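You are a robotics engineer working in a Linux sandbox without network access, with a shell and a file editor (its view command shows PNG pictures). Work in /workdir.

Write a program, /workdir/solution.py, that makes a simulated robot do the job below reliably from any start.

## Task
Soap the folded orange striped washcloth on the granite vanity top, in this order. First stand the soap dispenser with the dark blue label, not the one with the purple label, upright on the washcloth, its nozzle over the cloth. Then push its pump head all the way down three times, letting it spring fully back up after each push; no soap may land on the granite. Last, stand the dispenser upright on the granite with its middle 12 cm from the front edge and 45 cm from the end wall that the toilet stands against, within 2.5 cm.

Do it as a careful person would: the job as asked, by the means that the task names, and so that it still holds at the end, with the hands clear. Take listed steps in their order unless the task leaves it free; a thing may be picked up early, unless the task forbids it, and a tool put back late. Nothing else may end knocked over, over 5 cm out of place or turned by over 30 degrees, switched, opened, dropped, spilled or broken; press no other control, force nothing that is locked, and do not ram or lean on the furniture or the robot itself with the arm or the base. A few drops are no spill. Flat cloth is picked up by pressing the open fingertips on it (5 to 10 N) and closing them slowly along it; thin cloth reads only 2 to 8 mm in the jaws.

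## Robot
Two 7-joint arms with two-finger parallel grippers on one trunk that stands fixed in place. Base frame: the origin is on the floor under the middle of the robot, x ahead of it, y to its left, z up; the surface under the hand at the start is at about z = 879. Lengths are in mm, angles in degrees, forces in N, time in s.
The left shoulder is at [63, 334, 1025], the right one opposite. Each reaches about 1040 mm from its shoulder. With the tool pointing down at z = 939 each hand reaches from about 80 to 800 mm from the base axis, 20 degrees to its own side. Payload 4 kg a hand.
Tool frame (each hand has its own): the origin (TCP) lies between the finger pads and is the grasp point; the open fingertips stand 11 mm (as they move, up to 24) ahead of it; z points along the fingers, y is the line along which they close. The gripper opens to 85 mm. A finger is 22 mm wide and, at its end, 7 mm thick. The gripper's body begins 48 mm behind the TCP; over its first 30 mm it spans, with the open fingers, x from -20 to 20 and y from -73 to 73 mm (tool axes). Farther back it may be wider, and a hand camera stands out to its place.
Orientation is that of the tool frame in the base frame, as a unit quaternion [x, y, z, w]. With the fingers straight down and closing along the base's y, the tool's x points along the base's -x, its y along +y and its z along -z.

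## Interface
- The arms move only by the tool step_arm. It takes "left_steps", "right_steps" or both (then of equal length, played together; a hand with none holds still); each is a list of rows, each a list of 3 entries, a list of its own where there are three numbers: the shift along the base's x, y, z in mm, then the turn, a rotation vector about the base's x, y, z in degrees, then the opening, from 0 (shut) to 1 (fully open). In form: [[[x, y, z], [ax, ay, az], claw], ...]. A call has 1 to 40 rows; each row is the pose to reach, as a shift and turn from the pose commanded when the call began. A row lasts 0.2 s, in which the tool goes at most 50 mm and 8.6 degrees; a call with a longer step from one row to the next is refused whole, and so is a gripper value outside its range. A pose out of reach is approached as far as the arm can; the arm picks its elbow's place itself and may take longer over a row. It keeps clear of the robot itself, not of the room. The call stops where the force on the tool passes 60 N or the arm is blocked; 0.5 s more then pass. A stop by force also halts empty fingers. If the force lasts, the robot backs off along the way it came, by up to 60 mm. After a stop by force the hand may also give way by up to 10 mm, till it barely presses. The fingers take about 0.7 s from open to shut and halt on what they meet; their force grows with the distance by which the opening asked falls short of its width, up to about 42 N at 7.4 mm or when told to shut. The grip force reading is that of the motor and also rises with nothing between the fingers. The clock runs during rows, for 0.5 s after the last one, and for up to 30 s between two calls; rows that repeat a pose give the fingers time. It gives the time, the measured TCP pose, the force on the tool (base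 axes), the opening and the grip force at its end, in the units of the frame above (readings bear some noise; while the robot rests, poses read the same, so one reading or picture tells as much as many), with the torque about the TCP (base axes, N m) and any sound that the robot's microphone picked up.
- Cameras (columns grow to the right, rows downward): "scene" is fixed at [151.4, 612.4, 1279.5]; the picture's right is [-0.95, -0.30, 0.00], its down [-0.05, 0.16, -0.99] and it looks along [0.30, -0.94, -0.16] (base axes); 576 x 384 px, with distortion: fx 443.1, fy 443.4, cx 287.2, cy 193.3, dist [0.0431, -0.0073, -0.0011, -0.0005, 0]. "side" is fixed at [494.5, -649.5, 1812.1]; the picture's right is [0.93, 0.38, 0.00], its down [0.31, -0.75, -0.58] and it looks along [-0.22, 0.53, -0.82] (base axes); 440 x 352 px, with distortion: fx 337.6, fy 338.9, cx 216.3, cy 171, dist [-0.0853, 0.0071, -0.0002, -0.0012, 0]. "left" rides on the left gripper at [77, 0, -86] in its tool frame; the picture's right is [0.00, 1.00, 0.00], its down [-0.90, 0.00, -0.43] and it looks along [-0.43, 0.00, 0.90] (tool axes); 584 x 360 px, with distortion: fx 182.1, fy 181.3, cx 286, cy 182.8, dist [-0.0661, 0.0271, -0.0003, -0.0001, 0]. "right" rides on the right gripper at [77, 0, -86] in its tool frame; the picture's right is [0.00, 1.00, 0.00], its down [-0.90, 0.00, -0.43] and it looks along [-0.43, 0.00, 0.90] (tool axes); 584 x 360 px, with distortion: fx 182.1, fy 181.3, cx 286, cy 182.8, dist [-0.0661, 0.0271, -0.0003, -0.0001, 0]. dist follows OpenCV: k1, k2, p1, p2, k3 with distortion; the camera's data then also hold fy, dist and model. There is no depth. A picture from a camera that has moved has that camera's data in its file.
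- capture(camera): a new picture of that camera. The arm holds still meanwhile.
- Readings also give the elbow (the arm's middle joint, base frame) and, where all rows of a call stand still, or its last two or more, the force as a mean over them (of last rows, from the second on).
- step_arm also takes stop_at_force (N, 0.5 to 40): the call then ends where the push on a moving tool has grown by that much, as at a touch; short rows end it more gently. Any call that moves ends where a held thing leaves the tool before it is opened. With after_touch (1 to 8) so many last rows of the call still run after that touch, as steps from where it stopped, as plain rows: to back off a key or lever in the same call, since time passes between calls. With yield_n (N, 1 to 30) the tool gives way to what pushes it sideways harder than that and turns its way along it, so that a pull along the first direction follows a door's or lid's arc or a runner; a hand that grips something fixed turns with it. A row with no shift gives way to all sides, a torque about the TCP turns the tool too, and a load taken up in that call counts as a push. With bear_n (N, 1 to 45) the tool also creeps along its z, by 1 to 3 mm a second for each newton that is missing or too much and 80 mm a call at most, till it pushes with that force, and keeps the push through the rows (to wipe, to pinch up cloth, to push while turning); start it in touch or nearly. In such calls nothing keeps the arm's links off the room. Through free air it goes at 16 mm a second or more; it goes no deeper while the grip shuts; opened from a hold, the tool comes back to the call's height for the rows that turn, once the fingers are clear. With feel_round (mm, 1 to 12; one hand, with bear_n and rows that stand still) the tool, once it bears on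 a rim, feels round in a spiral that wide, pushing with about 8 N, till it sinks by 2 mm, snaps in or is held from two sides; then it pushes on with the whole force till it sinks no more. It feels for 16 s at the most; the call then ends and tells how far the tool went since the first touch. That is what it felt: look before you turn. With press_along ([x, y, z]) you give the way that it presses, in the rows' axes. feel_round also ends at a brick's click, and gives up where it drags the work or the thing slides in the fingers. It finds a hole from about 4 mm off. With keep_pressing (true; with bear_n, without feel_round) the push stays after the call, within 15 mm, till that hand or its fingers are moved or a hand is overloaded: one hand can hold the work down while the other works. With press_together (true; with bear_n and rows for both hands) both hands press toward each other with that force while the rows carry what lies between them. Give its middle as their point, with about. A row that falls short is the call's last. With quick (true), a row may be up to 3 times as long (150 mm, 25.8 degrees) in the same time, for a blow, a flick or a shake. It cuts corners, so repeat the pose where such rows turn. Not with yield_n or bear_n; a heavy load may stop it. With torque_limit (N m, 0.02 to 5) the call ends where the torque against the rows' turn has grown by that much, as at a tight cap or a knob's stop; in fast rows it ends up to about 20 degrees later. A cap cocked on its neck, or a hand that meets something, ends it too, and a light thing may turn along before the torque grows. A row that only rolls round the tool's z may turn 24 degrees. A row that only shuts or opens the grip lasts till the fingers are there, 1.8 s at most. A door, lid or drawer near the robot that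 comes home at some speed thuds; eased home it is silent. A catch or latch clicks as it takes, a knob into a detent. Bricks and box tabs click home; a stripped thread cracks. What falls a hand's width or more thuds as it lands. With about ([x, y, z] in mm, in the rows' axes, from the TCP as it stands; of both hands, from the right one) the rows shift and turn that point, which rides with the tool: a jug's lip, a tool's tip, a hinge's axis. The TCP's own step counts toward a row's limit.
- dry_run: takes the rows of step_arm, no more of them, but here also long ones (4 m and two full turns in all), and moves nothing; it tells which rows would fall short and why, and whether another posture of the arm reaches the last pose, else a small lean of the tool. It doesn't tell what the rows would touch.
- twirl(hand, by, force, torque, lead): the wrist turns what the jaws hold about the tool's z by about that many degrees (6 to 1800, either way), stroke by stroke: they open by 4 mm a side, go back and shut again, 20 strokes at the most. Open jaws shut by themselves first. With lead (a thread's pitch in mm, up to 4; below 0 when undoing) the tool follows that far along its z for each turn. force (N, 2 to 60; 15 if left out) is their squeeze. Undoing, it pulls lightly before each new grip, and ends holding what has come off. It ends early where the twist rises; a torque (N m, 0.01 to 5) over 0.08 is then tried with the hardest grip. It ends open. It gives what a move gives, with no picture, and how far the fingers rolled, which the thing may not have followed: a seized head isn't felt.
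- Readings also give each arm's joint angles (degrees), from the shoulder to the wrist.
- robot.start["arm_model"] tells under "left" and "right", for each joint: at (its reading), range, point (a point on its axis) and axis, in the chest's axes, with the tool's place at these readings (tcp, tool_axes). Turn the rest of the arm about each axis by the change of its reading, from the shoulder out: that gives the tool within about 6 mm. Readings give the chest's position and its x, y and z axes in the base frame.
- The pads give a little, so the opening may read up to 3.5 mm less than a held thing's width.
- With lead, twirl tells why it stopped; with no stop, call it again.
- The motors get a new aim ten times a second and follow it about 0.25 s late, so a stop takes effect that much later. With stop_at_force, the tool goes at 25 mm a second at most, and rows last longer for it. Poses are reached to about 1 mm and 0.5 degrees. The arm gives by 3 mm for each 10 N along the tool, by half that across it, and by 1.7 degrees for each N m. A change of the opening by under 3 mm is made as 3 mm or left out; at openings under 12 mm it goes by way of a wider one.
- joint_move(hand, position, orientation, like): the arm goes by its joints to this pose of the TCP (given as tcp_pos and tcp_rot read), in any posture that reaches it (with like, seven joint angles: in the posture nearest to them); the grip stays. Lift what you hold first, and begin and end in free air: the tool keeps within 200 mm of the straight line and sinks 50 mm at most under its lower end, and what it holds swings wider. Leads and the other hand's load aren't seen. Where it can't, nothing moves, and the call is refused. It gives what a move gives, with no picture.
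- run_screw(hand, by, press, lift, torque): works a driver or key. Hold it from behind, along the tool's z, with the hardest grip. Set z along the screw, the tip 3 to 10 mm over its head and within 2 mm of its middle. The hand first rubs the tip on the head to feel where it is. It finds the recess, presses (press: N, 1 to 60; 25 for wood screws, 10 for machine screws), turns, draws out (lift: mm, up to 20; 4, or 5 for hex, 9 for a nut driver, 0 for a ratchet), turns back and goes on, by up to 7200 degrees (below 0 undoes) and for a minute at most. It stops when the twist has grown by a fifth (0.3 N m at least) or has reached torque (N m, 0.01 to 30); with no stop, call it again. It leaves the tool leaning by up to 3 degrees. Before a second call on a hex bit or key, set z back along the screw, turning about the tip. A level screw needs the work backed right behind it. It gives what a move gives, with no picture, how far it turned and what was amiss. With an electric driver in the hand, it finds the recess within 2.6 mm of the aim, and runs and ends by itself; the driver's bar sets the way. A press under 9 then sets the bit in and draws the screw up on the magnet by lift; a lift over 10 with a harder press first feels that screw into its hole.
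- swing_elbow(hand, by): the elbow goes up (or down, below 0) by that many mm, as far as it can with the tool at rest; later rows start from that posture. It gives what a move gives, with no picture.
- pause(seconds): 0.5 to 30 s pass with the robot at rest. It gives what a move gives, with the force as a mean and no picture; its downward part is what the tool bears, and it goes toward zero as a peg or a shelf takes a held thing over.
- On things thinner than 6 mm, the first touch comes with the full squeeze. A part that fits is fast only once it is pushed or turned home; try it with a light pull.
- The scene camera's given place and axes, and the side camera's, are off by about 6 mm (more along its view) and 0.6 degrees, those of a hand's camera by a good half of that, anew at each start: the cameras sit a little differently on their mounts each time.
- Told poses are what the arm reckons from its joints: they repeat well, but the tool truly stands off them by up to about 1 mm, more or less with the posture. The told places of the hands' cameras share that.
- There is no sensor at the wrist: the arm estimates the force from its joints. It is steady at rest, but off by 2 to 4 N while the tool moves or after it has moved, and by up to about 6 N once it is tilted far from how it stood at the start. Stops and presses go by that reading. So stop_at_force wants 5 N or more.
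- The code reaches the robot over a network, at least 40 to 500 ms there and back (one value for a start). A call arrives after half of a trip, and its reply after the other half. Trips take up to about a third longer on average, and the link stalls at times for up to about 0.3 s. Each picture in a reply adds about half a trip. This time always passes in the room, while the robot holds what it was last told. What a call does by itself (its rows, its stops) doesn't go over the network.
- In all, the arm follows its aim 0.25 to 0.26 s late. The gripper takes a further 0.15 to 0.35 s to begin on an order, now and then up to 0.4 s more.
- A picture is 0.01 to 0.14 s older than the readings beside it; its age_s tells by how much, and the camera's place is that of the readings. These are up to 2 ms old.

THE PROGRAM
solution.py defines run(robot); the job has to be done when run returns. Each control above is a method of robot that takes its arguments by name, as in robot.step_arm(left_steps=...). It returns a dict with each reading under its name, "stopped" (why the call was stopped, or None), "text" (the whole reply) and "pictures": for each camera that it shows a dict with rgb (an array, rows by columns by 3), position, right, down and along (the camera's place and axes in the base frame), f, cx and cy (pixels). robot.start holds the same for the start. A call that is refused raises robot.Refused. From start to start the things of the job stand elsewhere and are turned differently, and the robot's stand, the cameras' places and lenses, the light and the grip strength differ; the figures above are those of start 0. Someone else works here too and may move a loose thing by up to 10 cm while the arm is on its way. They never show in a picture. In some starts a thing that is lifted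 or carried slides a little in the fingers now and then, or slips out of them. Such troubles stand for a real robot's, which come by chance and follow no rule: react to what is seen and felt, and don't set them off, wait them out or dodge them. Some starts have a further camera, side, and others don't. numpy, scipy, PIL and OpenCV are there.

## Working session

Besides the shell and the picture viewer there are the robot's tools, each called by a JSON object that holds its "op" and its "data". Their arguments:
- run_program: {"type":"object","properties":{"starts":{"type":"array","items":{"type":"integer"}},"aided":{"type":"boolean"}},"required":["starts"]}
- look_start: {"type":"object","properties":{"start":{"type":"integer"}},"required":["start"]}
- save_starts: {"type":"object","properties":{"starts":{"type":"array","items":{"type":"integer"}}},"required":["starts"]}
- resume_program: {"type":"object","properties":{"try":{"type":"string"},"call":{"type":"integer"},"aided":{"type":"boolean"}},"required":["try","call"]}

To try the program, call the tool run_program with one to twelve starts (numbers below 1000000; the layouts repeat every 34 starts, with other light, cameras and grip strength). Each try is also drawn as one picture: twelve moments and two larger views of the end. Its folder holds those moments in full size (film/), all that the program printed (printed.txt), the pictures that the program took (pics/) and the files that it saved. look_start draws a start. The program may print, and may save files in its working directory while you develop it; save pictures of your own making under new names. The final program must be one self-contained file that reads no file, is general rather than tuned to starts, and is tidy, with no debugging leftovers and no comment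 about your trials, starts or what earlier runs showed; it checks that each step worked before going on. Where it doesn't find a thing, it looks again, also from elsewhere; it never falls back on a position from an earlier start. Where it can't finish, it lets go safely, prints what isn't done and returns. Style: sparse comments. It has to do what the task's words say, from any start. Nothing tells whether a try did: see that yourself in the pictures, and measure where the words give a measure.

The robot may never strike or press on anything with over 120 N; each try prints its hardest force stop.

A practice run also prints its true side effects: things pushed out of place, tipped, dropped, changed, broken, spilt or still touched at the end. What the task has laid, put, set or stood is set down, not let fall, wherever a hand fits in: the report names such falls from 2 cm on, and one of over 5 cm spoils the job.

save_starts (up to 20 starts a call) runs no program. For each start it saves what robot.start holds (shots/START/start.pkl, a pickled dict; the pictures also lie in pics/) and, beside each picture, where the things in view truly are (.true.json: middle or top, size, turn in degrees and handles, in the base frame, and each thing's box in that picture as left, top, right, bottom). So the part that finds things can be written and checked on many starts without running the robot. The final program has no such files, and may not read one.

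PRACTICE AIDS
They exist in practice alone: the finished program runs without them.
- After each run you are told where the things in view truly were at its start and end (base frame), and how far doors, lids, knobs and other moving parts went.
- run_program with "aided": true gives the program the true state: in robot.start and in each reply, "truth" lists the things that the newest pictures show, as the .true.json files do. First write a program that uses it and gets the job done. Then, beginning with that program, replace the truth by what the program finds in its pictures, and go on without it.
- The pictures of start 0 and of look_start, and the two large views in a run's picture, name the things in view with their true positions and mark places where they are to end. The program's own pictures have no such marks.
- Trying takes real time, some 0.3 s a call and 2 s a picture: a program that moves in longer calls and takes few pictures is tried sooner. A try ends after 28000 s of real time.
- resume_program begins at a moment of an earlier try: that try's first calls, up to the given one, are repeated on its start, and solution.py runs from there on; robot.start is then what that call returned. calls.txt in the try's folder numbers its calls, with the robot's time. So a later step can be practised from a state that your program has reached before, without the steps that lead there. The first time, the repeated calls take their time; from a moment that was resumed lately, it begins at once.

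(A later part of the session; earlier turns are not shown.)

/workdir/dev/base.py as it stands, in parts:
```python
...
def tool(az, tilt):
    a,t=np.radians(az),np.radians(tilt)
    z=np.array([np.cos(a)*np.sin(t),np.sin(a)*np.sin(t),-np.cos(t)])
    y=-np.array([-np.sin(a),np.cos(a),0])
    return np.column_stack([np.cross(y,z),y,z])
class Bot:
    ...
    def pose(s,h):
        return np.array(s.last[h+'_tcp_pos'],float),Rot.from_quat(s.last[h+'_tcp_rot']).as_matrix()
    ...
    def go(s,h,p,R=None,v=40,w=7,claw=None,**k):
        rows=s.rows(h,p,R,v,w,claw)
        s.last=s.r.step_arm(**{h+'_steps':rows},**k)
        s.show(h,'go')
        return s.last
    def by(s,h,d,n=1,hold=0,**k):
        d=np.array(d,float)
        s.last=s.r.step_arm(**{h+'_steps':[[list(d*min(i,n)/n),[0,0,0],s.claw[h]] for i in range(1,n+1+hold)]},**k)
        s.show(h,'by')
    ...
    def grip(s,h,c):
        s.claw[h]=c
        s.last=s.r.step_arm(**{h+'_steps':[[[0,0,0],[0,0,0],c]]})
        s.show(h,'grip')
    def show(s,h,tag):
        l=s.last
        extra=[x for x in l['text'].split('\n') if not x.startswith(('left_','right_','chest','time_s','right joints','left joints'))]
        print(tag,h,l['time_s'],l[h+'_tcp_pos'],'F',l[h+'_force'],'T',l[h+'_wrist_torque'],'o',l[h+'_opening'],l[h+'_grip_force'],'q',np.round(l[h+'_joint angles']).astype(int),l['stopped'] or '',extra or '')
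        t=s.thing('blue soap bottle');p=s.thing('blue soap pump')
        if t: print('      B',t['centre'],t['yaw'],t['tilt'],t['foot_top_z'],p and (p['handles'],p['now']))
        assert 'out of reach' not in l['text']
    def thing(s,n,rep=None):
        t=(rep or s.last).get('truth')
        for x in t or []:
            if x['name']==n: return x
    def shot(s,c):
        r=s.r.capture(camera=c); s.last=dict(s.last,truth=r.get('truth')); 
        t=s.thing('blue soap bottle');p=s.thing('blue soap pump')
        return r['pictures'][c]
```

View /workdir/pics/a.png

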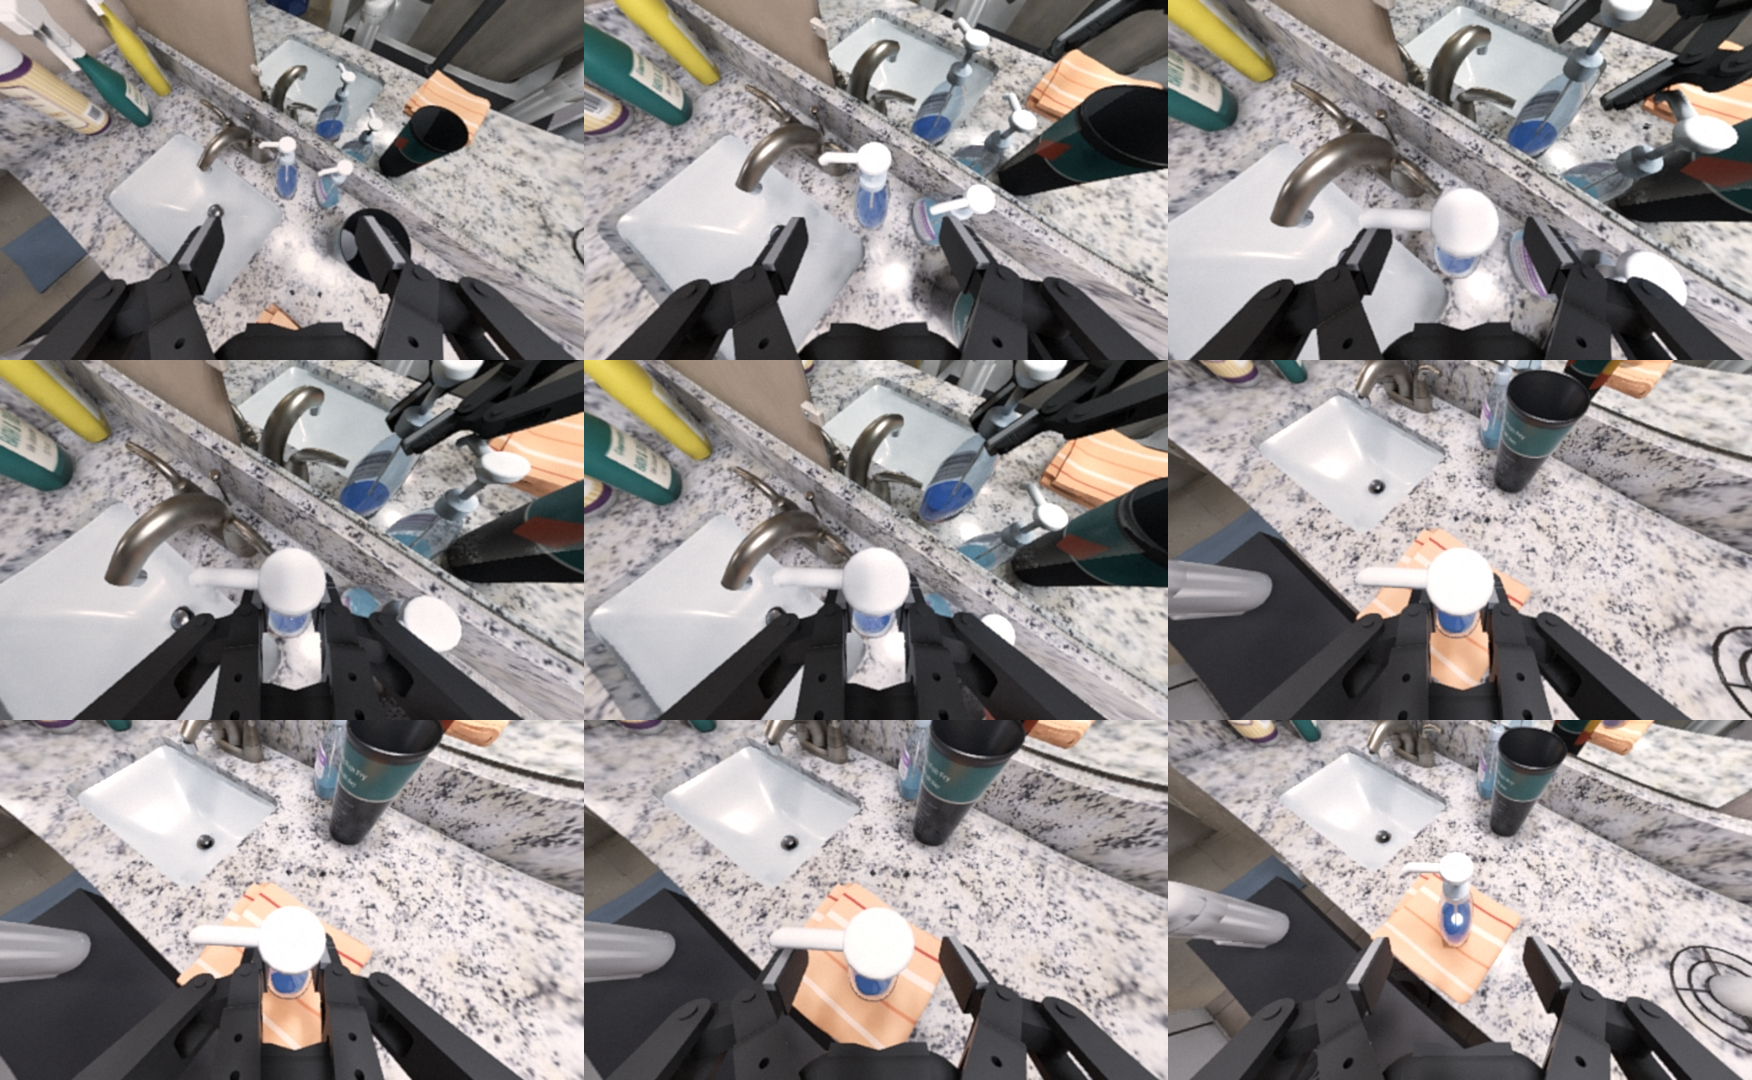

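View /workdir/runs/005_start12/film.png

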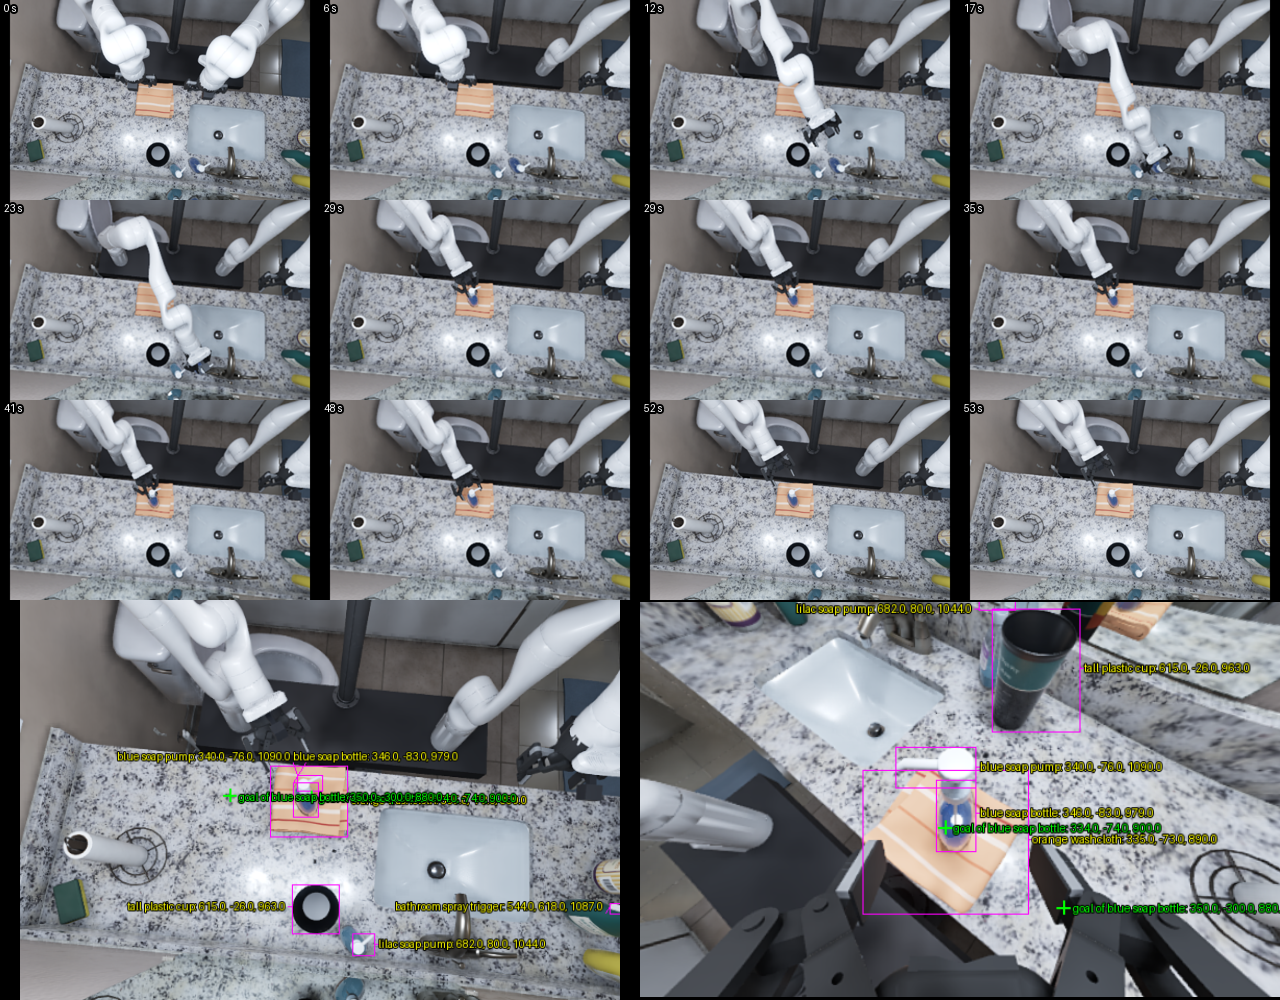

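```bash
cd /workdir; tail -3 runs/005_start12/calls.txt; cat > dev/e3.py <<'E'
def run(robot):
    b=Bot(robot); h='right'
    b.last=robot.pause(seconds=10); b.shot(h); b.show(h,'wait')
    P=np.array(b.thing('blue soap pump')['handles'][0])
    R=tool(38,0)
    p0,_=b.pose(h)
    b.go(h,[p0[0],p0[1],P[2]+90],tool(38,20),claw=0)
    b.go(h,P+[0,0,70],R); b.shot(h)
    b.go(h,P+[0,0,32],R,v=10); b.shot(h)
    p,_=b.pose(h)
    for i in range(22):
        b.by(h,[P[0]-b.pose(h)[0][0],P[1]-b.pose(h)[0][1],-3],1,2)
        if b.last[h+'_force'][2]>42: break
    b.shot(h); b.shot('scene')
    b.go(h,P+[0,0,45],R,v=5); b.shot(h)
    b.go(h,P+[-40,-40,100],tool(38,40)); b.shot(h); b.shot('side')
E
cat dev/base.py dev/e3.py > solution.py
```

```text
32 51.0 s capture
33 51.7 s capture
34 52.3 s capture
```

{"op": "resume_program", "data": {"try": "runs/005_start12", "call": 34, "aided": true}}

```text
start 12: the program ran to its end; ended at 106 s after 32 calls; force stops 0; side effects: soap blue pump was pressed out of turn; picture: runs/006_start12/film.png
truly, at the start (base frame, mm): blue soap bottle middle [652.0, 165.0, 961.0], turned -145.0 degrees; orange washcloth middle [335.0, -73.0, 890.0], its own corners [[425.0, 29.0, 882.0], [409.0, 32.0, 887.0], [409.0, 35.0, 893.0], [426.0, 13.0, 897.0]], 27% lying open; blue soap pump middle [648.0, 171.0, 1072.0], slid to -0.0 (shut 0.0, open 13.0); vanity top top [390.0, -330.0, 879.0], turned 180.0 degrees; lilac soap pump middle [684.0, 79.0, 1044.0], slid to -0.0 (shut 0.0, open 13.0); tall plastic cup middle [615.0, -26.0, 963.0], turned -125.0 degrees
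truly, at the end (base frame, mm): blue soap bottle middle [346.0, -83.0, 979.0], turned -145.0 degrees; orange washcloth middle [335.0, -73.0, 890.0], its own corners [[425.0, 29.0, 882.0], [409.0, 32.0, 887.0], [409.0, 35.0, 893.0], [426.0, 12.0, 897.0]], 27% lying open; blue soap pump middle [341.0, -76.0, 1090.0], slid to -0.0 (shut 0.0, open 13.0); vanity top top [390.0, -330.0, 879.0], turned 180.0 degrees; bathroom spray trigger middle [544.0, 618.0, 1087.0], turned to -0.0 degrees (shut 0.0, open 22.0); wipes tub lid middle [457.0, 727.0, 1094.0], turned to -0.0 degrees (shut 0.0, open 120.0); tall plastic cup middle [615.0, -26.0, 963.0], turned -125.0 degrees
truly, parts that move: blue soap pump slides from 0 (shut) to 13 (open) mm: -0 at the start, -0 to 13 on the way, -0 at the end; lilac soap pump slides from 0 (shut) to 13 (open) mm: -0 at the start, -0 to 0.1 on the way, -0 at the end; bathroom spray trigger turns from 0 (shut) to 22 (open) degrees: -0 at the start, -0 to -0 on the way, -0 at the end; wipes tub lid turns from 0 (shut) to 120 (open) degrees: -0 at the start, -0 to -0 on the way, -0 at the end; cold faucet handle turns from 0 (shut) to 75 (open) degrees: 0 at the start, 0 to 0 on the way, 0 at the end; sink drain lift rod slides from 0 (shut) to 24 (open) mm: -0 at the start, -0 to -0 on the way, -0 at the end; hot faucet handle turns from 0 (shut) to 75 (open) degrees: 0 at the start, 0 to 0 on the way, 0 at the end; pop-up stopper slides from 0 (shut) to 12 (open) mm: 0 at the start, 0 to 0 on the way, 0 at the end
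.0, -81.0, 1089.0]], 3.5)
by right 84.2 [346.0, -82.4, 1110.7] F [-1.4, 0.7, 15.3] T [-0.15, -0.14, 0.09] o 0.0 12.1 q [65  9 29 86 -4 86  2]  
      B [346.0, -83.0, 973.0] -146.0 1 [891.0, 1055.0] ([[345.0, -82.0, 1087.0]], 4.5)
by right 85.8 [344.8, -81.8, 1109.6] F [-0.6, -0.4, 16.3] T [0.08, -0.04, 0.1] o 0.0 11.9 q [65  8 29 86 -4 86  2]  
      B [346.0, -83.0, 973.0] -146.0 1 [890.0, 1055.0] ([[344.0, -81.0, 1086.0]], 5.5)
by right 87.2 [345.1, -81.5, 1107.7] F [-0.1, -1.1, 20.8] T [0.16, 0.14, 0.11] o 0.0 12.0 q [65  8 29 87 -4 85  2]  
      B [346.0, -83.0, 972.0] -146.0 1 [890.0, 1055.0] ([[345.0, -81.0, 1084.0]], 6.7)
by right 88.8 [344.6, -82.4, 1106.2] F [-2.3, -0.1, 23.8] T [0.07, -0.23, 0.06] o 0.0 12.2 q [65  8 29 87 -4 85  2]  
      B [346.0, -83.0, 972.0] -146.0 1 [889.0, 1054.0] ([[344.0, -82.0, 1083.0]], 8.1)
by right 90.4 [345.1, -81.9, 1104.8] F [-1.5, -1.2, 26.0] T [0.06, -0.04, 0.11] o 0.0 12.0 q [65  8 29 87 -4 84  2]  
      B [346.0, -83.0, 972.0] -145.0 1 [889.0, 1054.0] ([[345.0, -81.0, 1081.0]], 9.2)
by right 91.9 [345.0, -82.1, 1103.3] F [-2.8, -1.0, 28.6] T [0.07, -0.18, 0.12] o 0.0 11.9 q [65  8 29 88 -4 84  2]  
      B [346.0, -83.0, 972.0] -145.0 1 [889.0, 1054.0] ([[345.0, -81.0, 1080.0]], 10.6)
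by right 93.5 [345.7, -81.9, 1101.7] F [-2.2, -0.6, 30.7] T [0.01, -0.08, 0.11] o 0.0 12.2 q [65  8 29 88 -4 84  2]  
      B [346.0, -83.0, 971.0] -145.0 1 [889.0, 1054.0] ([[345.0, -81.0, 1078.0]], 11.8)
by right 95.0 [345.6, -81.8, 1100.7] F [-2.1, -0.8, 34.9] T [0.02, -0.02, 0.0] o 0.0 12.0 q [64  8 29 88 -4 84  2]  
      B [346.0, -83.0, 971.0] -145.0 1 [889.0, 1054.0] ([[345.0, -81.0, 1077.0]], 13.0)
by right 96.6 [344.8, -82.0, 1100.1] F [-2.0, -0.5, 40.1] T [-0.07, -0.12, 0.03] o 0.0 12.2 q [65  8 28 88 -4 83  2]  
      B [346.0, -83.0, 971.0] -145.0 1 [888.0, 1053.0] ([[344.0, -81.0, 1077.0]], 13.0)
by right 98.1 [345.4, -82.0, 1100.0] F [-2.4, -1.7, 45.6] T [-0.01, -0.06, 0.05] o 0.0 12.1 q [64  8 28 88 -4 83  2]  
      B [346.0, -83.0, 971.0] -145.0 1 [888.0, 1053.0] ([[345.0, -81.0, 1077.0]], 13.0)
go right 102.2 [343.1, -82.7, 1120.1] F [-1.0, -0.1, 1.7] T [0.16, -0.28, 0.05] o 0.0 12.2 q [64  9 28 84 -4 89  2]  
      B [345.0, -83.0, 977.0] -145.0 1 [894.0, 1060.0] ([[342.0, -82.0, 1096.0]], -0.0)
go right 105.0 [303.6, -122.5, 1197.5] F [0.9, 0.2, -0.8] T [0.12, -0.14, -0.04] o 0.0 17.4 q [ 68 -28  10 111  20  60 -24]  
      B [346.0, -83.0, 979.0] -145.0 1 [897.0, 1062.0] ([[345.0, -82.0, 1098.0]], -0.0)
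```

```bash
cd /workdir; head -42 runs/006_start12/printed.txt | cut -c1-130; python3 - <<'E'
import cv2,numpy as np,glob
fs=sorted(glob.glob('runs/006_start12/pics/0*_right.png'))[-6:]
print(fs)
ims=[cv2.imread(f) for f in fs]
cv2.imwrite('pics/a.png',np.vstack([np.hstack(ims[i:i+3]) for i in (0,3)]))
E
```

```text
wait right 63.4 [290.2, -125.2, 1108.8] F [2.0, 0.0, -0.6] T [0.22, 0.03, 0.13] o 84.8 0.1 q [ 62 -32   4 132  26  39 -34]  
      B [346.0, -83.0, 979.0] -146.0 1 [897.0, 1062.0] ([[345.0, -82.0, 1098.0]], -0.0)
go right 65.8 [290.7, -125.6, 1188.7] F [0.4, 0.8, -1.2] T [0.1, -0.1, -0.08] o 0.0 17.2 q [ 71 -17  18  97  10  80 -15]  
      B [346.0, -83.0, 979.0] -146.0 1 [897.0, 1062.0] ([[345.0, -82.0, 1098.0]], -0.0)
go right 67.3 [345.3, -81.9, 1167.6] F [-0.6, -1.0, -1.0] T [0.15, -0.18, 0.03] o 0.0 17.8 q [65  9 30 75 -5 97  2]  
      B [346.0, -83.0, 979.0] -146.0 1 [897.0, 1062.0] ([[345.0, -82.0, 1098.0]], -0.0)
go right 69.7 [344.5, -81.8, 1130.0] F [-1.0, -0.5, -1.2] T [0.24, -0.28, -0.01] o 0.0 17.9 q [65  9 30 82 -4 90  2]  
      B [346.0, -83.0, 979.0] -146.0 1 [897.0, 1062.0] ([[345.0, -82.0, 1098.0]], -0.0)
by right 72.0 [345.4, -81.7, 1127.4] F [-1.0, -0.5, 0.5] T [0.18, -0.39, 0.03] o 0.0 17.3 q [65  9 30 83 -4 90  2]  
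      B [346.0, -83.0, 979.0] -146.0 1 [897.0, 1062.0] ([[345.0, -82.0, 1098.0]], -0.0)
by right 73.5 [344.4, -81.9, 1123.9] F [-1.6, 0.2, 0.7] T [0.04, -0.46, 0.0] o 0.0 17.4 q [65  9 29 83 -4 89  2]  
      B [346.0, -83.0, 979.0] -146.0 1 [897.0, 1062.0] ([[345.0, -82.0, 1098.0]], -0.0)
by right 75.1 [344.8, -82.1, 1121.7] F [-1.3, -0.4, 0.2] T [0.09, -0.4, 0.06] o 0.0 17.8 q [65  9 29 84 -4 89  2]  
      B [345.0, -83.0, 979.0] -146.0 1 [896.0, 1061.0] ([[344.0, -81.0, 1098.0]], -0.0)
by right 76.5 [345.3, -82.0, 1119.4] F [0.1, -0.9, 2.6] T [0.11, -0.2, 0.08] o 0.0 11.5 q [65  9 29 84 -4 88  2]  
      B [346.0, -83.0, 977.0] -146.0 1 [894.0, 1059.0] ([[344.0, -81.0, 1096.0]], -0.0)
by right 78.0 [345.6, -81.6, 1117.7] F [-0.5, -0.8, 5.6] T [0.14, -0.25, 0.08] o 0.0 11.7 q [65  9 29 84 -4 88  2]  
      B [346.0, -83.0, 975.0] -146.0 1 [893.0, 1058.0] ([[345.0, -81.0, 1094.0]], 0.3)
by right 79.6 [344.7, -82.2, 1115.8] F [-1.9, 0.4, 8.0] T [-0.02, -0.41, 0.13] o 0.0 12.3 q [65  8 29 85 -4 87  2]  
      B [345.0, -83.0, 975.0] -146.0 1 [892.0, 1057.0] ([[344.0, -82.0, 1092.0]], 1.2)
by right 81.1 [345.2, -81.9, 1114.4] F [-1.8, 0.4, 9.3] T [-0.1, -0.32, 0.13] o 0.0 11.8 q [65  9 29 85 -4 87  2]  
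      B [346.0, -83.0, 974.0] -146.0 1 [891.0, 1056.0] ([[345.0, -81.0, 1091.0]], 2.1)
by right 82.8 [345.0, -81.7, 1112.5] F [-1.8, -0.6, 12.0] T [0.05, -0.26, 0.14] o 0.0 12.2 q [65  8 29 86 -4 86  2]  
      B [346.0, -83.0, 973.0] -146.0 1 [891.0, 1056.0] ([[344.0, -81.0, 1089.0]], 3.5)
by right 84.2 [346.0, -82.4, 1110.7] F [-1.4, 0.7, 15.3] T [-0.15, -0.14, 0.09] o 0.0 12.1 q [65  9 29 86 -4 86  2]  
      B [346.0, -83.0, 973.0] -146.0 1 [891.0, 1055.0] ([[345.0, -82.0, 1087.0]], 4.5)
by right 85.8 [344.8, -81.8, 1109.6] F [-0.6, -0.4, 16.3] T [0.08, -0.04, 0.1] o 0.0 11.9 q [65  8 29 86 -4 86  2]  
      B [346.0, -83.0, 973.0] -146.0 1 [890.0, 1055.0] ([[344.0, -81.0, 1086.0]], 5.5)
by right 87.2 [345.1, -81.5, 1107.7] F [-0.1, -1.1, 20.8] T [0.16, 0.14, 0.11] o 0.0 12.0 q [65  8 29 87 -4 85  2]  
      B [346.0, -83.0, 972.0] -146.0 1 [890.0, 1055.0] ([[345.0, -81.0, 1084.0]], 6.7)
by right 88.8 [344.6, -82.4, 1106.2] F [-2.3, -0.1, 23.8] T [0.07, -0.23, 0.06] o 0.0 12.2 q [65  8 29 87 -4 85  2]  
      B [346.0, -83.0, 972.0] -146.0 1 [889.0, 1054.0] ([[344.0, -82.0, 1083.0]], 8.1)
by right 90.4 [345.1, -81.9, 1104.8] F [-1.5, -1.2, 26.0] T [0.06, -0.04, 0.11] o 0.0 12.0 q [65  8 29 87 -4 84  2]  
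      B [346.0, -83.0, 972.0] -145.0 1 [889.0, 1054.0] ([[345.0, -81.0, 1081.0]], 9.2)
by right 91.9 [345.0, -82.1, 1103.3] F [-2.8, -1.0, 28.6] T [0.07, -0.18, 0.12] o 0.0 11.9 q [65  8 29 88 -4 84  2]  
      B [346.0, -83.0, 972.0] -145.0 1 [889.0, 1054.0] ([[345.0, -81.0, 1080.0]], 10.6)
by right 93.5 [345.7, -81.9, 1101.7] F [-2.2, -0.6, 30.7] T [0.01, -0.08, 0.11] o 0.0 12.2 q [65  8 29 88 -4 84  2]  
      B [346.0, -83.0, 971.0] -145.0 1 [889.0, 1054.0] ([[345.0, -81.0, 1078.0]], 11.8)
by right 95.0 [345.6, -81.8, 1100.7] F [-2.1, -0.8, 34.9] T [0.02, -0.02, 0.0] o 0.0 12.0 q [64  8 29 88 -4 84  2]  
      B [346.0, -83.0, 971.0] -145.0 1 [889.0, 1054.0] ([[345.0, -81.0, 1077.0]], 13.0)
by right 96.6 [344.8, -82.0, 1100.1] F [-2.0, -0.5, 40.1] T [-0.07, -0.12, 0.03] o 0.0 12.2 q [65  8 28 88 -4 83  2]  
      B [346.0, -83.0, 971.0] -145.0 1 [888.0, 1053.0] ([[344.0, -81.0, 1077.0]], 13.0)
['runs/006_start12/pics/046_right.png', 'runs/006_start12/pics/049_right.png', 'runs/006_start12/pics/052_right.png', 'runs/006_start12/pics/075_right.png', 'runs/006_start12/pics/079_right.png', 'runs/006_start12/pics/082_right.png']
```

View /workdir/pics/a.png

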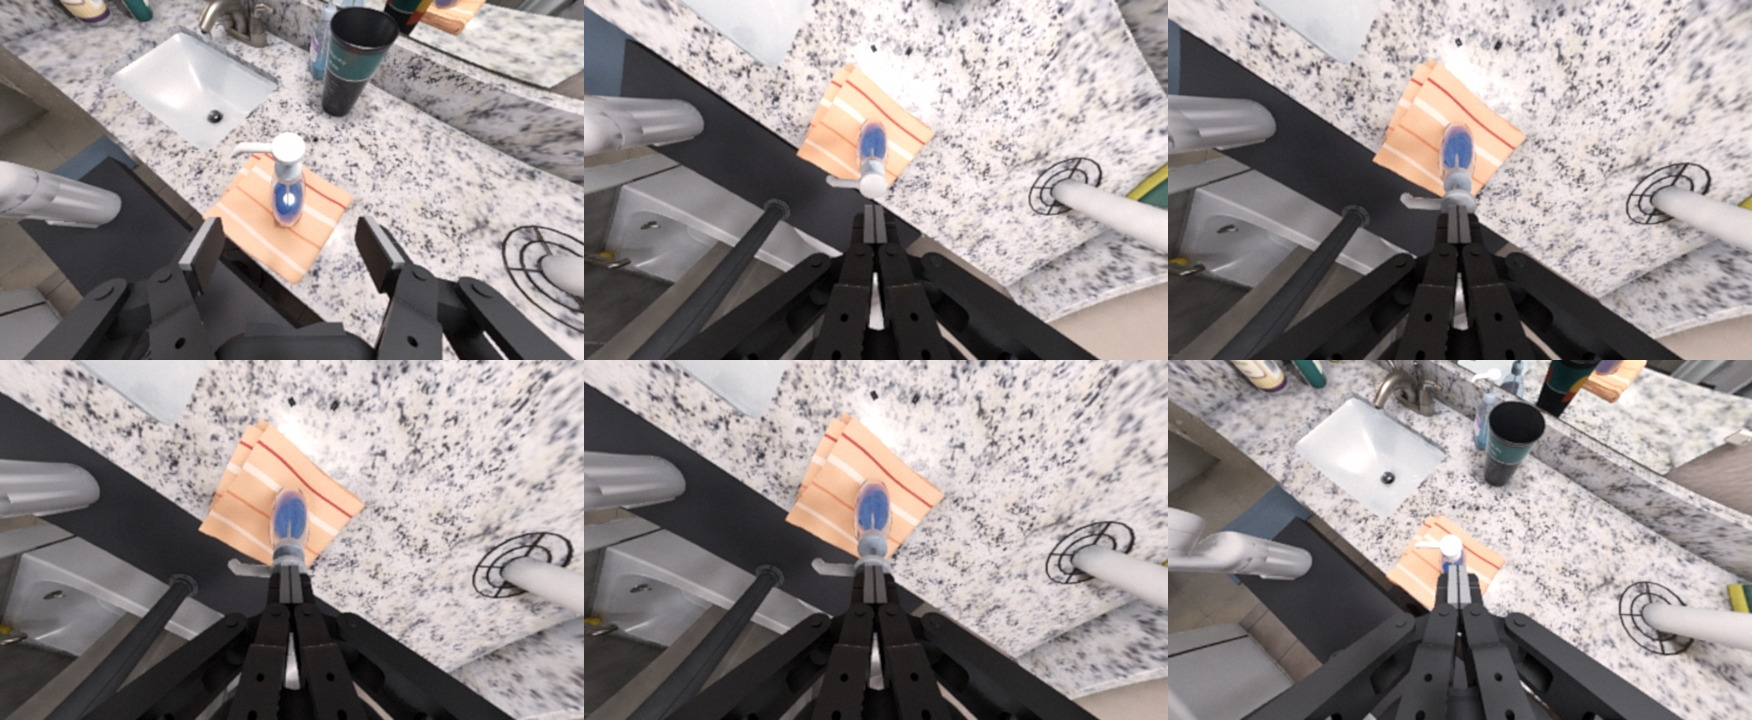

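```bash
cd /workdir; cat > dev/e3.py <<'E'
def run(robot):
    b=Bot(robot); h='right'
    P=np.array(b.thing('blue soap pump')['handles'][0])
    R=tool(38,0)
    p0,_=b.pose(h)
    b.go(h,[p0[0],p0[1],P[2]+90],tool(38,20),claw=0)
    b.go(h,P+[0,0,70],R)
    b.go(h,P+[0,0,32],R,v=10)
    for i in range(3):
        b.by(h,[0,0,-44],11,3)
        b.go(h,P+[0,0,32],R,v=5)
    b.go(h,P+[0,0,70],R)
    R=tool(38,30)
    G=P+[0,0,-46]-R[:,2]*8
    b.go(h,G-R[:,2]*110,R,claw=1)
    b.go(h,G,R,v=15); b.grip(h,0)
    b.by(h,[0,0,25],4); b.shot(h)
    b.go(h,np.array([350,-300,879+155+25])-R[:,2]*8,R,v=20)
    b.by(h,[0,0,-35],10,stop_at_force=6)
    b.grip(h,.7)
    b.by(h,-R[:,2]*110,4); b.shot(h); b.shot('side')
E
cat dev/base.py dev/e3.py > solution.py
```

```text
(no output)
```

{"op": "resume_program", "data": {"try": "runs/005_start12", "call": 34, "aided": true}}

```text
start 12: the program ran to its end; ended at 95 s after 21 calls; force stops 1, the hardest at 69 N; side effects: soap blue pump was pressed out of turn; picture: runs/007_start12/film.png
truly, at the start (base frame, mm): blue soap bottle middle [652.0, 165.0, 961.0], turned -145.0 degrees; orange washcloth middle [335.0, -73.0, 890.0], its own corners [[425.0, 29.0, 882.0], [409.0, 32.0, 887.0], [409.0, 35.0, 893.0], [426.0, 13.0, 897.0]], 27% lying open; blue soap pump middle [648.0, 171.0, 1072.0], slid to -0.0 (shut 0.0, open 13.0); vanity top top [390.0, -330.0, 879.0], turned 180.0 degrees; lilac soap pump middle [684.0, 79.0, 1044.0], slid to -0.0 (shut 0.0, open 13.0); tall plastic cup middle [615.0, -26.0, 963.0], turned -125.0 degrees
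truly, at the end (base frame, mm): blue soap bottle middle [350.0, -301.0, 961.0], turned -146.0 degrees; orange washcloth middle [335.0, -73.0, 890.0], its own corners [[425.0, 29.0, 882.0], [409.0, 32.0, 887.0], [409.0, 35.0, 893.0], [426.0, 12.0, 897.0]], 27% lying open; blue soap pump middle [345.0, -294.0, 1072.0], slid to -0.0 (shut 0.0, open 13.0); vanity top top [390.0, -330.0, 879.0], turned 180.0 degrees; paper towel roll middle [534.0, -514.0, 1023.0], turned 180.0 degrees; paper towel stand middle [534.0, -514.0, 1040.0], turned -145.0 degrees; bathroom spray trigger middle [544.0, 618.0, 1087.0], turned to -0.0 degrees (shut 0.0, open 22.0); wipes tub lid middle [457.0, 727.0, 1094.0], turned to -0.0 degrees (shut 0.0, open 120.0)
truly, parts that move: blue soap pump slides from 0 (shut) to 13 (open) mm: -0 at the start, -0 to 13 on the way, -0 at the end; lilac soap pump slides from 0 (shut) to 13 (open) mm: -0 at the start, -0 to -0 on the way, -0 at the end; bathroom spray trigger turns from 0 (shut) to 22 (open) degrees: -0 at the start, -0 to -0 on the way, -0 at the end; wipes tub lid turns from 0 (shut) to 120 (open) degrees: -0 at the start, -0 to -0 on the way, -0 at the end
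2]  ['stops so far: 1, the hardest at 69 N']
      B [345.0, -83.0, 979.0] -146.0 0 [897.0, 1062.0] ([[344.0, -82.0, 1098.0]], -0.0)
go right 77.4 [298.3, -118.1, 1153.7] F [0.5, 0.1, -0.4] T [0.22, -0.09, 0.02] o 85.2 0.1 q [ 71 -23  14 111  16  63 -22]  ['stops so far: 1, the hardest at 69 N']
      B [345.0, -83.0, 979.0] -146.0 0 [897.0, 1062.0] ([[344.0, -82.0, 1098.0]], -0.0)
go right 79.9 [342.4, -85.4, 1058.8] F [-1.0, -0.5, -0.4] T [0.21, -0.15, 0.0] o 85.2 0.1 q [ 70 -12  22 121  14  41 -18]  ['stops so far: 1, the hardest at 69 N']
      B [345.0, -83.0, 979.0] -146.0 0 [897.0, 1062.0] ([[344.0, -82.0, 1098.0]], -0.0)
grip right 81.8 [342.4, -84.9, 1059.0] F [-0.7, 0.0, 0.0] T [0.13, -0.13, -0.02] o 26.9 22.1 q [ 70 -12  22 121  14  41 -18]  ['stops so far: 1, the hardest at 69 N']
      B [345.0, -83.0, 979.0] -146.0 0 [897.0, 1061.0] ([[345.0, -82.0, 1098.0]], -0.0)
by right 83.5 [342.0, -85.0, 1083.9] F [0.2, -0.2, -2.1] T [0.12, -0.02, 0.12] o 26.9 22.0 q [ 72 -13  22 118  14  46 -18]  ['stops so far: 1, the hardest at 69 N']
      B [345.0, -83.0, 1004.0] -146.0 0 [922.0, 1086.0] ([[345.0, -83.0, 1123.0]], -0.0)
go right 87.4 [347.2, -302.6, 1065.9] F [0.5, 1.3, -1.1] T [-0.09, -0.04, -0.1] o 26.9 21.8 q [ 67 -38  43 125  22  56   6]  ['stops so far: 1, the hardest at 69 N']
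      B [350.0, -300.0, 986.0] -146.0 0 [904.0, 1068.0] ([[350.0, -300.0, 1105.0]], -0.0)
by right 90.2 [347.3, -302.9, 1040.6] F [-0.6, 1.0, -0.3] T [-0.01, -0.27, -0.05] o 26.9 22.2 q [ 67 -38  46 129  24  51   6] stopped in row 10 (right hand): the force on the tool changed by as much as was asked; the commanded pose now lies on the row's line, as far along as the tool got ['stops so far: 1, the hardest at 69 N', "stopped in row 10 (right hand): the force on the tool changed by as much as was asked; the commanded pose now lies on the row's line, as far along as the tool got"]
      B [350.0, -301.0, 961.0] -146.0 0 [879.0, 1043.0] ([[350.0, -301.0, 1080.0]], -0.0)
grip right 91.9 [347.2, -302.9, 1040.6] F [-0.1, 0.9, -0.7] T [-0.01, -0.25, -0.03] o 59.7 0.1 q [ 67 -38  46 129  24  51   6]  ['stops so far: 1, the hardest at 69 N']
      B [350.0, -301.0, 961.0] -146.0 0 [879.0, 1043.0] ([[350.0, -301.0, 1080.0]], -0.0)
by right 93.6 [303.7, -336.8, 1135.4] F [0.3, 0.2, -1.6] T [0.2, -0.09, 0.08] o 59.7 0.1 q [ 60 -45  33 115  19  74   8]  ['stops so far: 1, the hardest at 69 N']
      B [350.0, -301.0, 961.0] -146.0 0 [879.0, 1043.0] ([[350.0, -301.0, 1080.0]], -0.0)
```

```bash
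cd /workdir; head -20 runs/007_start12/printed.txt | cut -c1-330
```

```text
go right 54.2 [290.7, -125.6, 1188.2] F [1.2, 0.3, -0.8] T [0.07, -0.04, -0.19] o 0.0 18.1 q [ 71 -16  18  96  10  80 -16]  
      B [346.0, -83.0, 979.0] -146.0 1 [897.0, 1062.0] ([[345.0, -82.0, 1098.0]], -0.0)
go right 55.7 [345.0, -81.0, 1168.4] F [-0.9, 0.1, -0.9] T [0.02, -0.41, -0.01] o 0.0 17.9 q [65  9 31 75 -5 97  3]  
      B [346.0, -83.0, 979.0] -146.0 1 [897.0, 1062.0] ([[345.0, -82.0, 1098.0]], -0.0)
go right 57.4 [345.0, -82.4, 1130.0] F [-1.4, -1.2, -0.2] T [0.26, -0.25, -0.07] o 0.0 17.7 q [65  9 30 82 -4 90  2]  
      B [346.0, -83.0, 979.0] -146.0 1 [897.0, 1062.0] ([[345.0, -82.0, 1098.0]], -0.0)
by right 61.1 [346.4, -81.7, 1101.8] F [-2.1, -0.6, 32.0] T [-0.15, -0.09, -0.15] o 0.0 12.2 q [64  9 29 88 -5 84  3]  
      B [346.0, -83.0, 971.0] -146.0 1 [889.0, 1054.0] ([[346.0, -81.0, 1078.0]], 11.9)
go right 63.3 [344.4, -82.7, 1116.8] F [-0.3, 0.0, 5.0] T [0.14, -0.33, 0.02] o 0.0 12.2 q [64  9 28 85 -4 88  2]  
      B [345.0, -83.0, 975.0] -146.0 1 [893.0, 1057.0] ([[344.0, -83.0, 1093.0]], 0.7)
by right 67.0 [345.9, -81.6, 1099.4] F [-3.0, -1.2, 56.7] T [-0.37, 0.06, 0.04] o 0.0 12.2 q [64  9 28 88 -4 84  2]  
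      B [346.0, -82.0, 970.0] -146.0 1 [888.0, 1053.0] ([[346.0, -81.0, 1076.0]], 13.0)
go right 69.3 [343.8, -83.0, 1109.6] F [0.6, -0.2, 16.0] T [0.2, -0.12, -0.24] o 0.0 12.1 q [67  9 32 86 -4 87  2]  
      B [345.0, -83.0, 973.0] -146.0 1 [890.0, 1055.0] ([[344.0, -83.0, 1086.0]], 5.5)
by right 72.2 [347.6, -81.3, 1108.6] F [-1.8, -0.5, 18.5] T [-0.26, 0.07, -0.01] o 0.0 12.1 q [66  9 31 86 -5 86  3] stopped in row 10 (right hand): the force on the tool passed its limit at 69 N (the readings are from after the stop); the commanded pose is now the measured one ['stops so far: 1, the hardest at 69 N', 'stopped i
      B [346.0, -82.0, 972.0] -146.0 1 [890.0, 1055.0] ([[347.0, -81.0, 1085.0]], 6.4)
go right 74.1 [344.1, -82.9, 1120.7] F [0.3, -0.8, 0.5] T [0.13, -0.04, -0.13] o 0.0 11.7 q [66  9 30 84 -4 88  2]  ['stops so far: 1, the hardest at 69 N']
      B [345.0, -83.0, 978.0] -146.0 0 [895.0, 1060.0] ([[344.0, -83.0, 1097.0]], -0.0)
go right 75.4 [345.0, -81.2, 1168.4] F [-0.5, -0.1, -1.5] T [0.09, -0.18, 0.01] o 0.0 17.9 q [65  9 30 75 -5 97  2]  ['stops so far: 1, the hardest at 69 N']
      B [345.0, -83.0, 979.0] -146.0 0 [897.0, 1062.0] ([[344.0, -82.0, 1098.0]], -0.0)
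```

View /workdir/runs/007_start12/film.png

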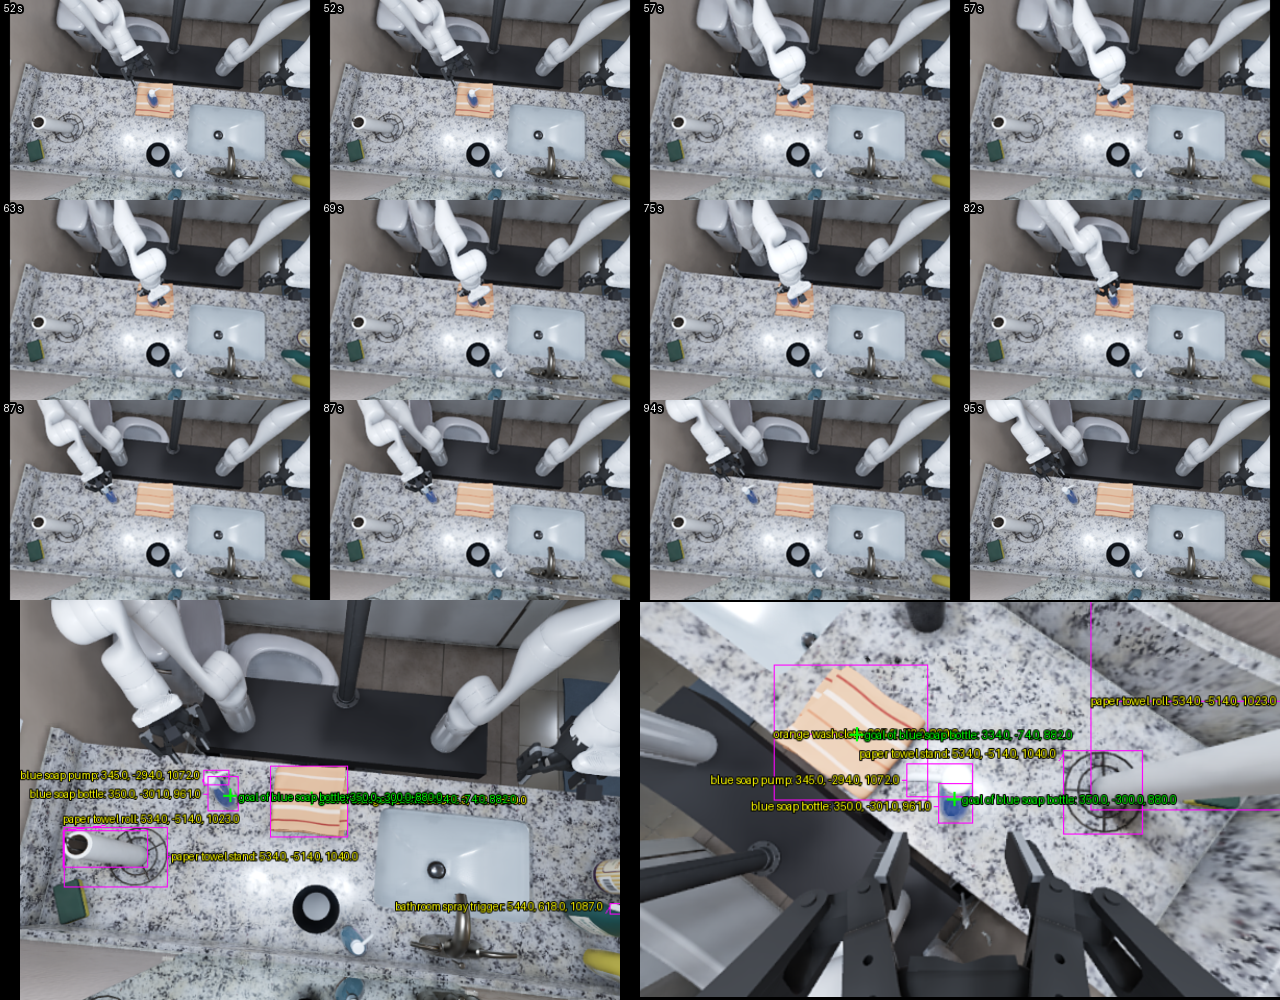

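```bash
cd /workdir; python3 - <<'E'
s=open('/workdir/dev/e3.py').read()
s=s.replace("""        b.by(h,[0,0,-44],11,3)
        b.go(h,P+[0,0,32],R,v=5)
""","""        b.by(h,[0,0,-50],12,3)
        b.by(h,[0,0,50],8,5)
""")
open('/workdir/dev/e3.py','w').write(s)
E
cat dev/base.py dev/e3.py > solution.py
```

```text
(no output)
```

{"op": "resume_program", "data": {"try": "runs/005_start12", "call": 34, "aided": true}}

```text
start 12: the program ran to its end; ended at 101 s after 21 calls; force stops 0; side effects: none; picture: runs/008_start12/film.png
truly, at the start (base frame, mm): blue soap bottle middle [652.0, 165.0, 961.0], turned -145.0 degrees; orange washcloth middle [335.0, -73.0, 890.0], its own corners [[425.0, 29.0, 882.0], [409.0, 32.0, 887.0], [409.0, 35.0, 893.0], [426.0, 13.0, 897.0]], 27% lying open; blue soap pump middle [648.0, 171.0, 1072.0], slid to -0.0 (shut 0.0, open 13.0); vanity top top [390.0, -330.0, 879.0], turned 180.0 degrees; lilac soap pump middle [684.0, 79.0, 1044.0], slid to -0.0 (shut 0.0, open 13.0); tall plastic cup middle [615.0, -26.0, 963.0], turned -125.0 degrees
truly, at the end (base frame, mm): blue soap bottle middle [351.0, -304.0, 961.0], turned -146.0 degrees; orange washcloth middle [335.0, -73.0, 890.0], its own corners [[425.0, 29.0, 882.0], [409.0, 32.0, 887.0], [409.0, 35.0, 893.0], [426.0, 12.0, 897.0]], 27% lying open; blue soap pump middle [346.0, -297.0, 1072.0], slid to -0.0 (shut 0.0, open 13.0); vanity top top [390.0, -330.0, 879.0], turned 180.0 degrees; paper towel roll middle [534.0, -514.0, 1023.0], turned 180.0 degrees; paper towel stand middle [534.0, -514.0, 1040.0], turned -145.0 degrees; bathroom spray trigger middle [544.0, 618.0, 1087.0], turned to -0.0 degrees (shut 0.0, open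 22.0); wipes tub lid middle [457.0, 727.0, 1094.0], turned to -0.0 degrees (shut 0.0, open 120.0)
truly, parts that move: blue soap pump slides from 0 (shut) to 13 (open) mm: -0 at the start, -0 to 13 on the way, -0 at the end; lilac soap pump slides from 0 (shut) to 13 (open) mm: -0 at the start, -0 to -0 on the way, -0 at the end; bathroom spray trigger turns from 0 (shut) to 22 (open) degrees: -0 at the start, -0 to -0 on the way, -0 at the end; wipes tub lid turns from 0 (shut) to 120 (open) degrees: -0 at the start, -0 to -0 on the way, -0 at the end
888.0, 1053.0] ([[346.0, -81.0, 1077.0]], 13.0)
by right 79.9 [344.7, -82.2, 1130.1] F [0.4, 1.0, -1.8] T [-0.08, -0.13, 0.12] o 0.0 17.7 q [65  9 29 82 -4 90  2]  
      B [345.0, -84.0, 979.0] -146.0 1 [897.0, 1062.0] ([[345.0, -83.0, 1098.0]], -0.0)
go right 81.0 [345.4, -82.7, 1168.4] F [-1.2, 0.0, -0.8] T [0.06, -0.21, -0.08] o 0.0 17.6 q [64  9 29 75 -4 97  2]  
      B [345.0, -84.0, 979.0] -146.0 1 [897.0, 1062.0] ([[345.0, -83.0, 1098.0]], -0.0)
go right 83.0 [298.1, -117.9, 1153.7] F [0.8, -0.1, -0.1] T [0.16, 0.1, 0.14] o 85.2 0.1 q [ 71 -22  14 110  16  63 -22]  
      B [345.0, -84.0, 979.0] -146.0 1 [897.0, 1062.0] ([[345.0, -83.0, 1098.0]], -0.0)
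go right 85.5 [341.9, -84.6, 1058.7] F [-0.4, -0.8, -0.4] T [0.28, -0.05, 0.04] o 85.2 0.1 q [ 70 -12  22 122  14  40 -18]  
      B [345.0, -84.0, 979.0] -146.0 1 [897.0, 1062.0] ([[345.0, -83.0, 1098.0]], -0.0)
grip right 87.5 [341.7, -84.5, 1058.8] F [-0.2, -0.8, -0.2] T [0.3, -0.01, 0.06] o 26.9 22.2 q [ 70 -12  22 122  14  40 -18]  
      B [345.0, -83.0, 979.0] -146.0 1 [897.0, 1062.0] ([[344.0, -82.0, 1098.0]], -0.0)
by right 89.2 [341.8, -83.8, 1084.0] F [0.3, 0.0, -2.8] T [0.25, -0.12, 0.0] o 26.9 21.7 q [ 72 -13  23 118  15  46 -18]  
      B [345.0, -83.0, 1004.0] -146.0 1 [922.0, 1087.0] ([[344.0, -81.0, 1123.0]], -0.0)
go right 92.9 [346.5, -304.3, 1065.8] F [0.0, 0.5, -2.1] T [0.19, -0.2, 0.1] o 26.9 21.7 q [ 67 -39  43 125  23  56   6]  
      B [350.0, -303.0, 986.0] -145.0 1 [904.0, 1069.0] ([[349.0, -301.0, 1105.0]], -0.0)
by right 95.8 [347.1, -303.7, 1040.8] F [-0.5, -0.2, 0.0] T [0.13, -0.07, -0.03] o 26.9 21.7 q [ 68 -39  46 129  24  51   6] stopped in row 9 (right hand): the force on the tool changed by as much as was asked; the commanded pose now lies on the row's line, as far along as the tool got ["stopped in row 9 (right hand): the force on the tool changed by as much as was asked; the commanded pose now lies on the row's line, as far along as the tool got"]
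      B [350.0, -303.0, 961.0] -146.0 1 [879.0, 1044.0] ([[350.0, -301.0, 1080.0]], -0.0)
grip right 97.5 [347.1, -303.6, 1040.8] F [-0.2, -0.1, -0.3] T [0.14, -0.08, -0.01] o 59.7 0.1 q [ 68 -39  46 129  24  51   6]  
      B [351.0, -304.0, 961.0] -146.0 0 [879.0, 1043.0] ([[351.0, -304.0, 1080.0]], -0.0)
by right 99.3 [303.3, -337.2, 1135.7] F [1.2, 0.9, -1.2] T [-0.02, -0.04, 0.11] o 59.7 0.0 q [ 61 -45  33 115  19  74   8]  
      B [351.0, -304.0, 961.0] -146.0 0 [879.0, 1043.0] ([[351.0, -304.0, 1080.0]], -0.0)
```

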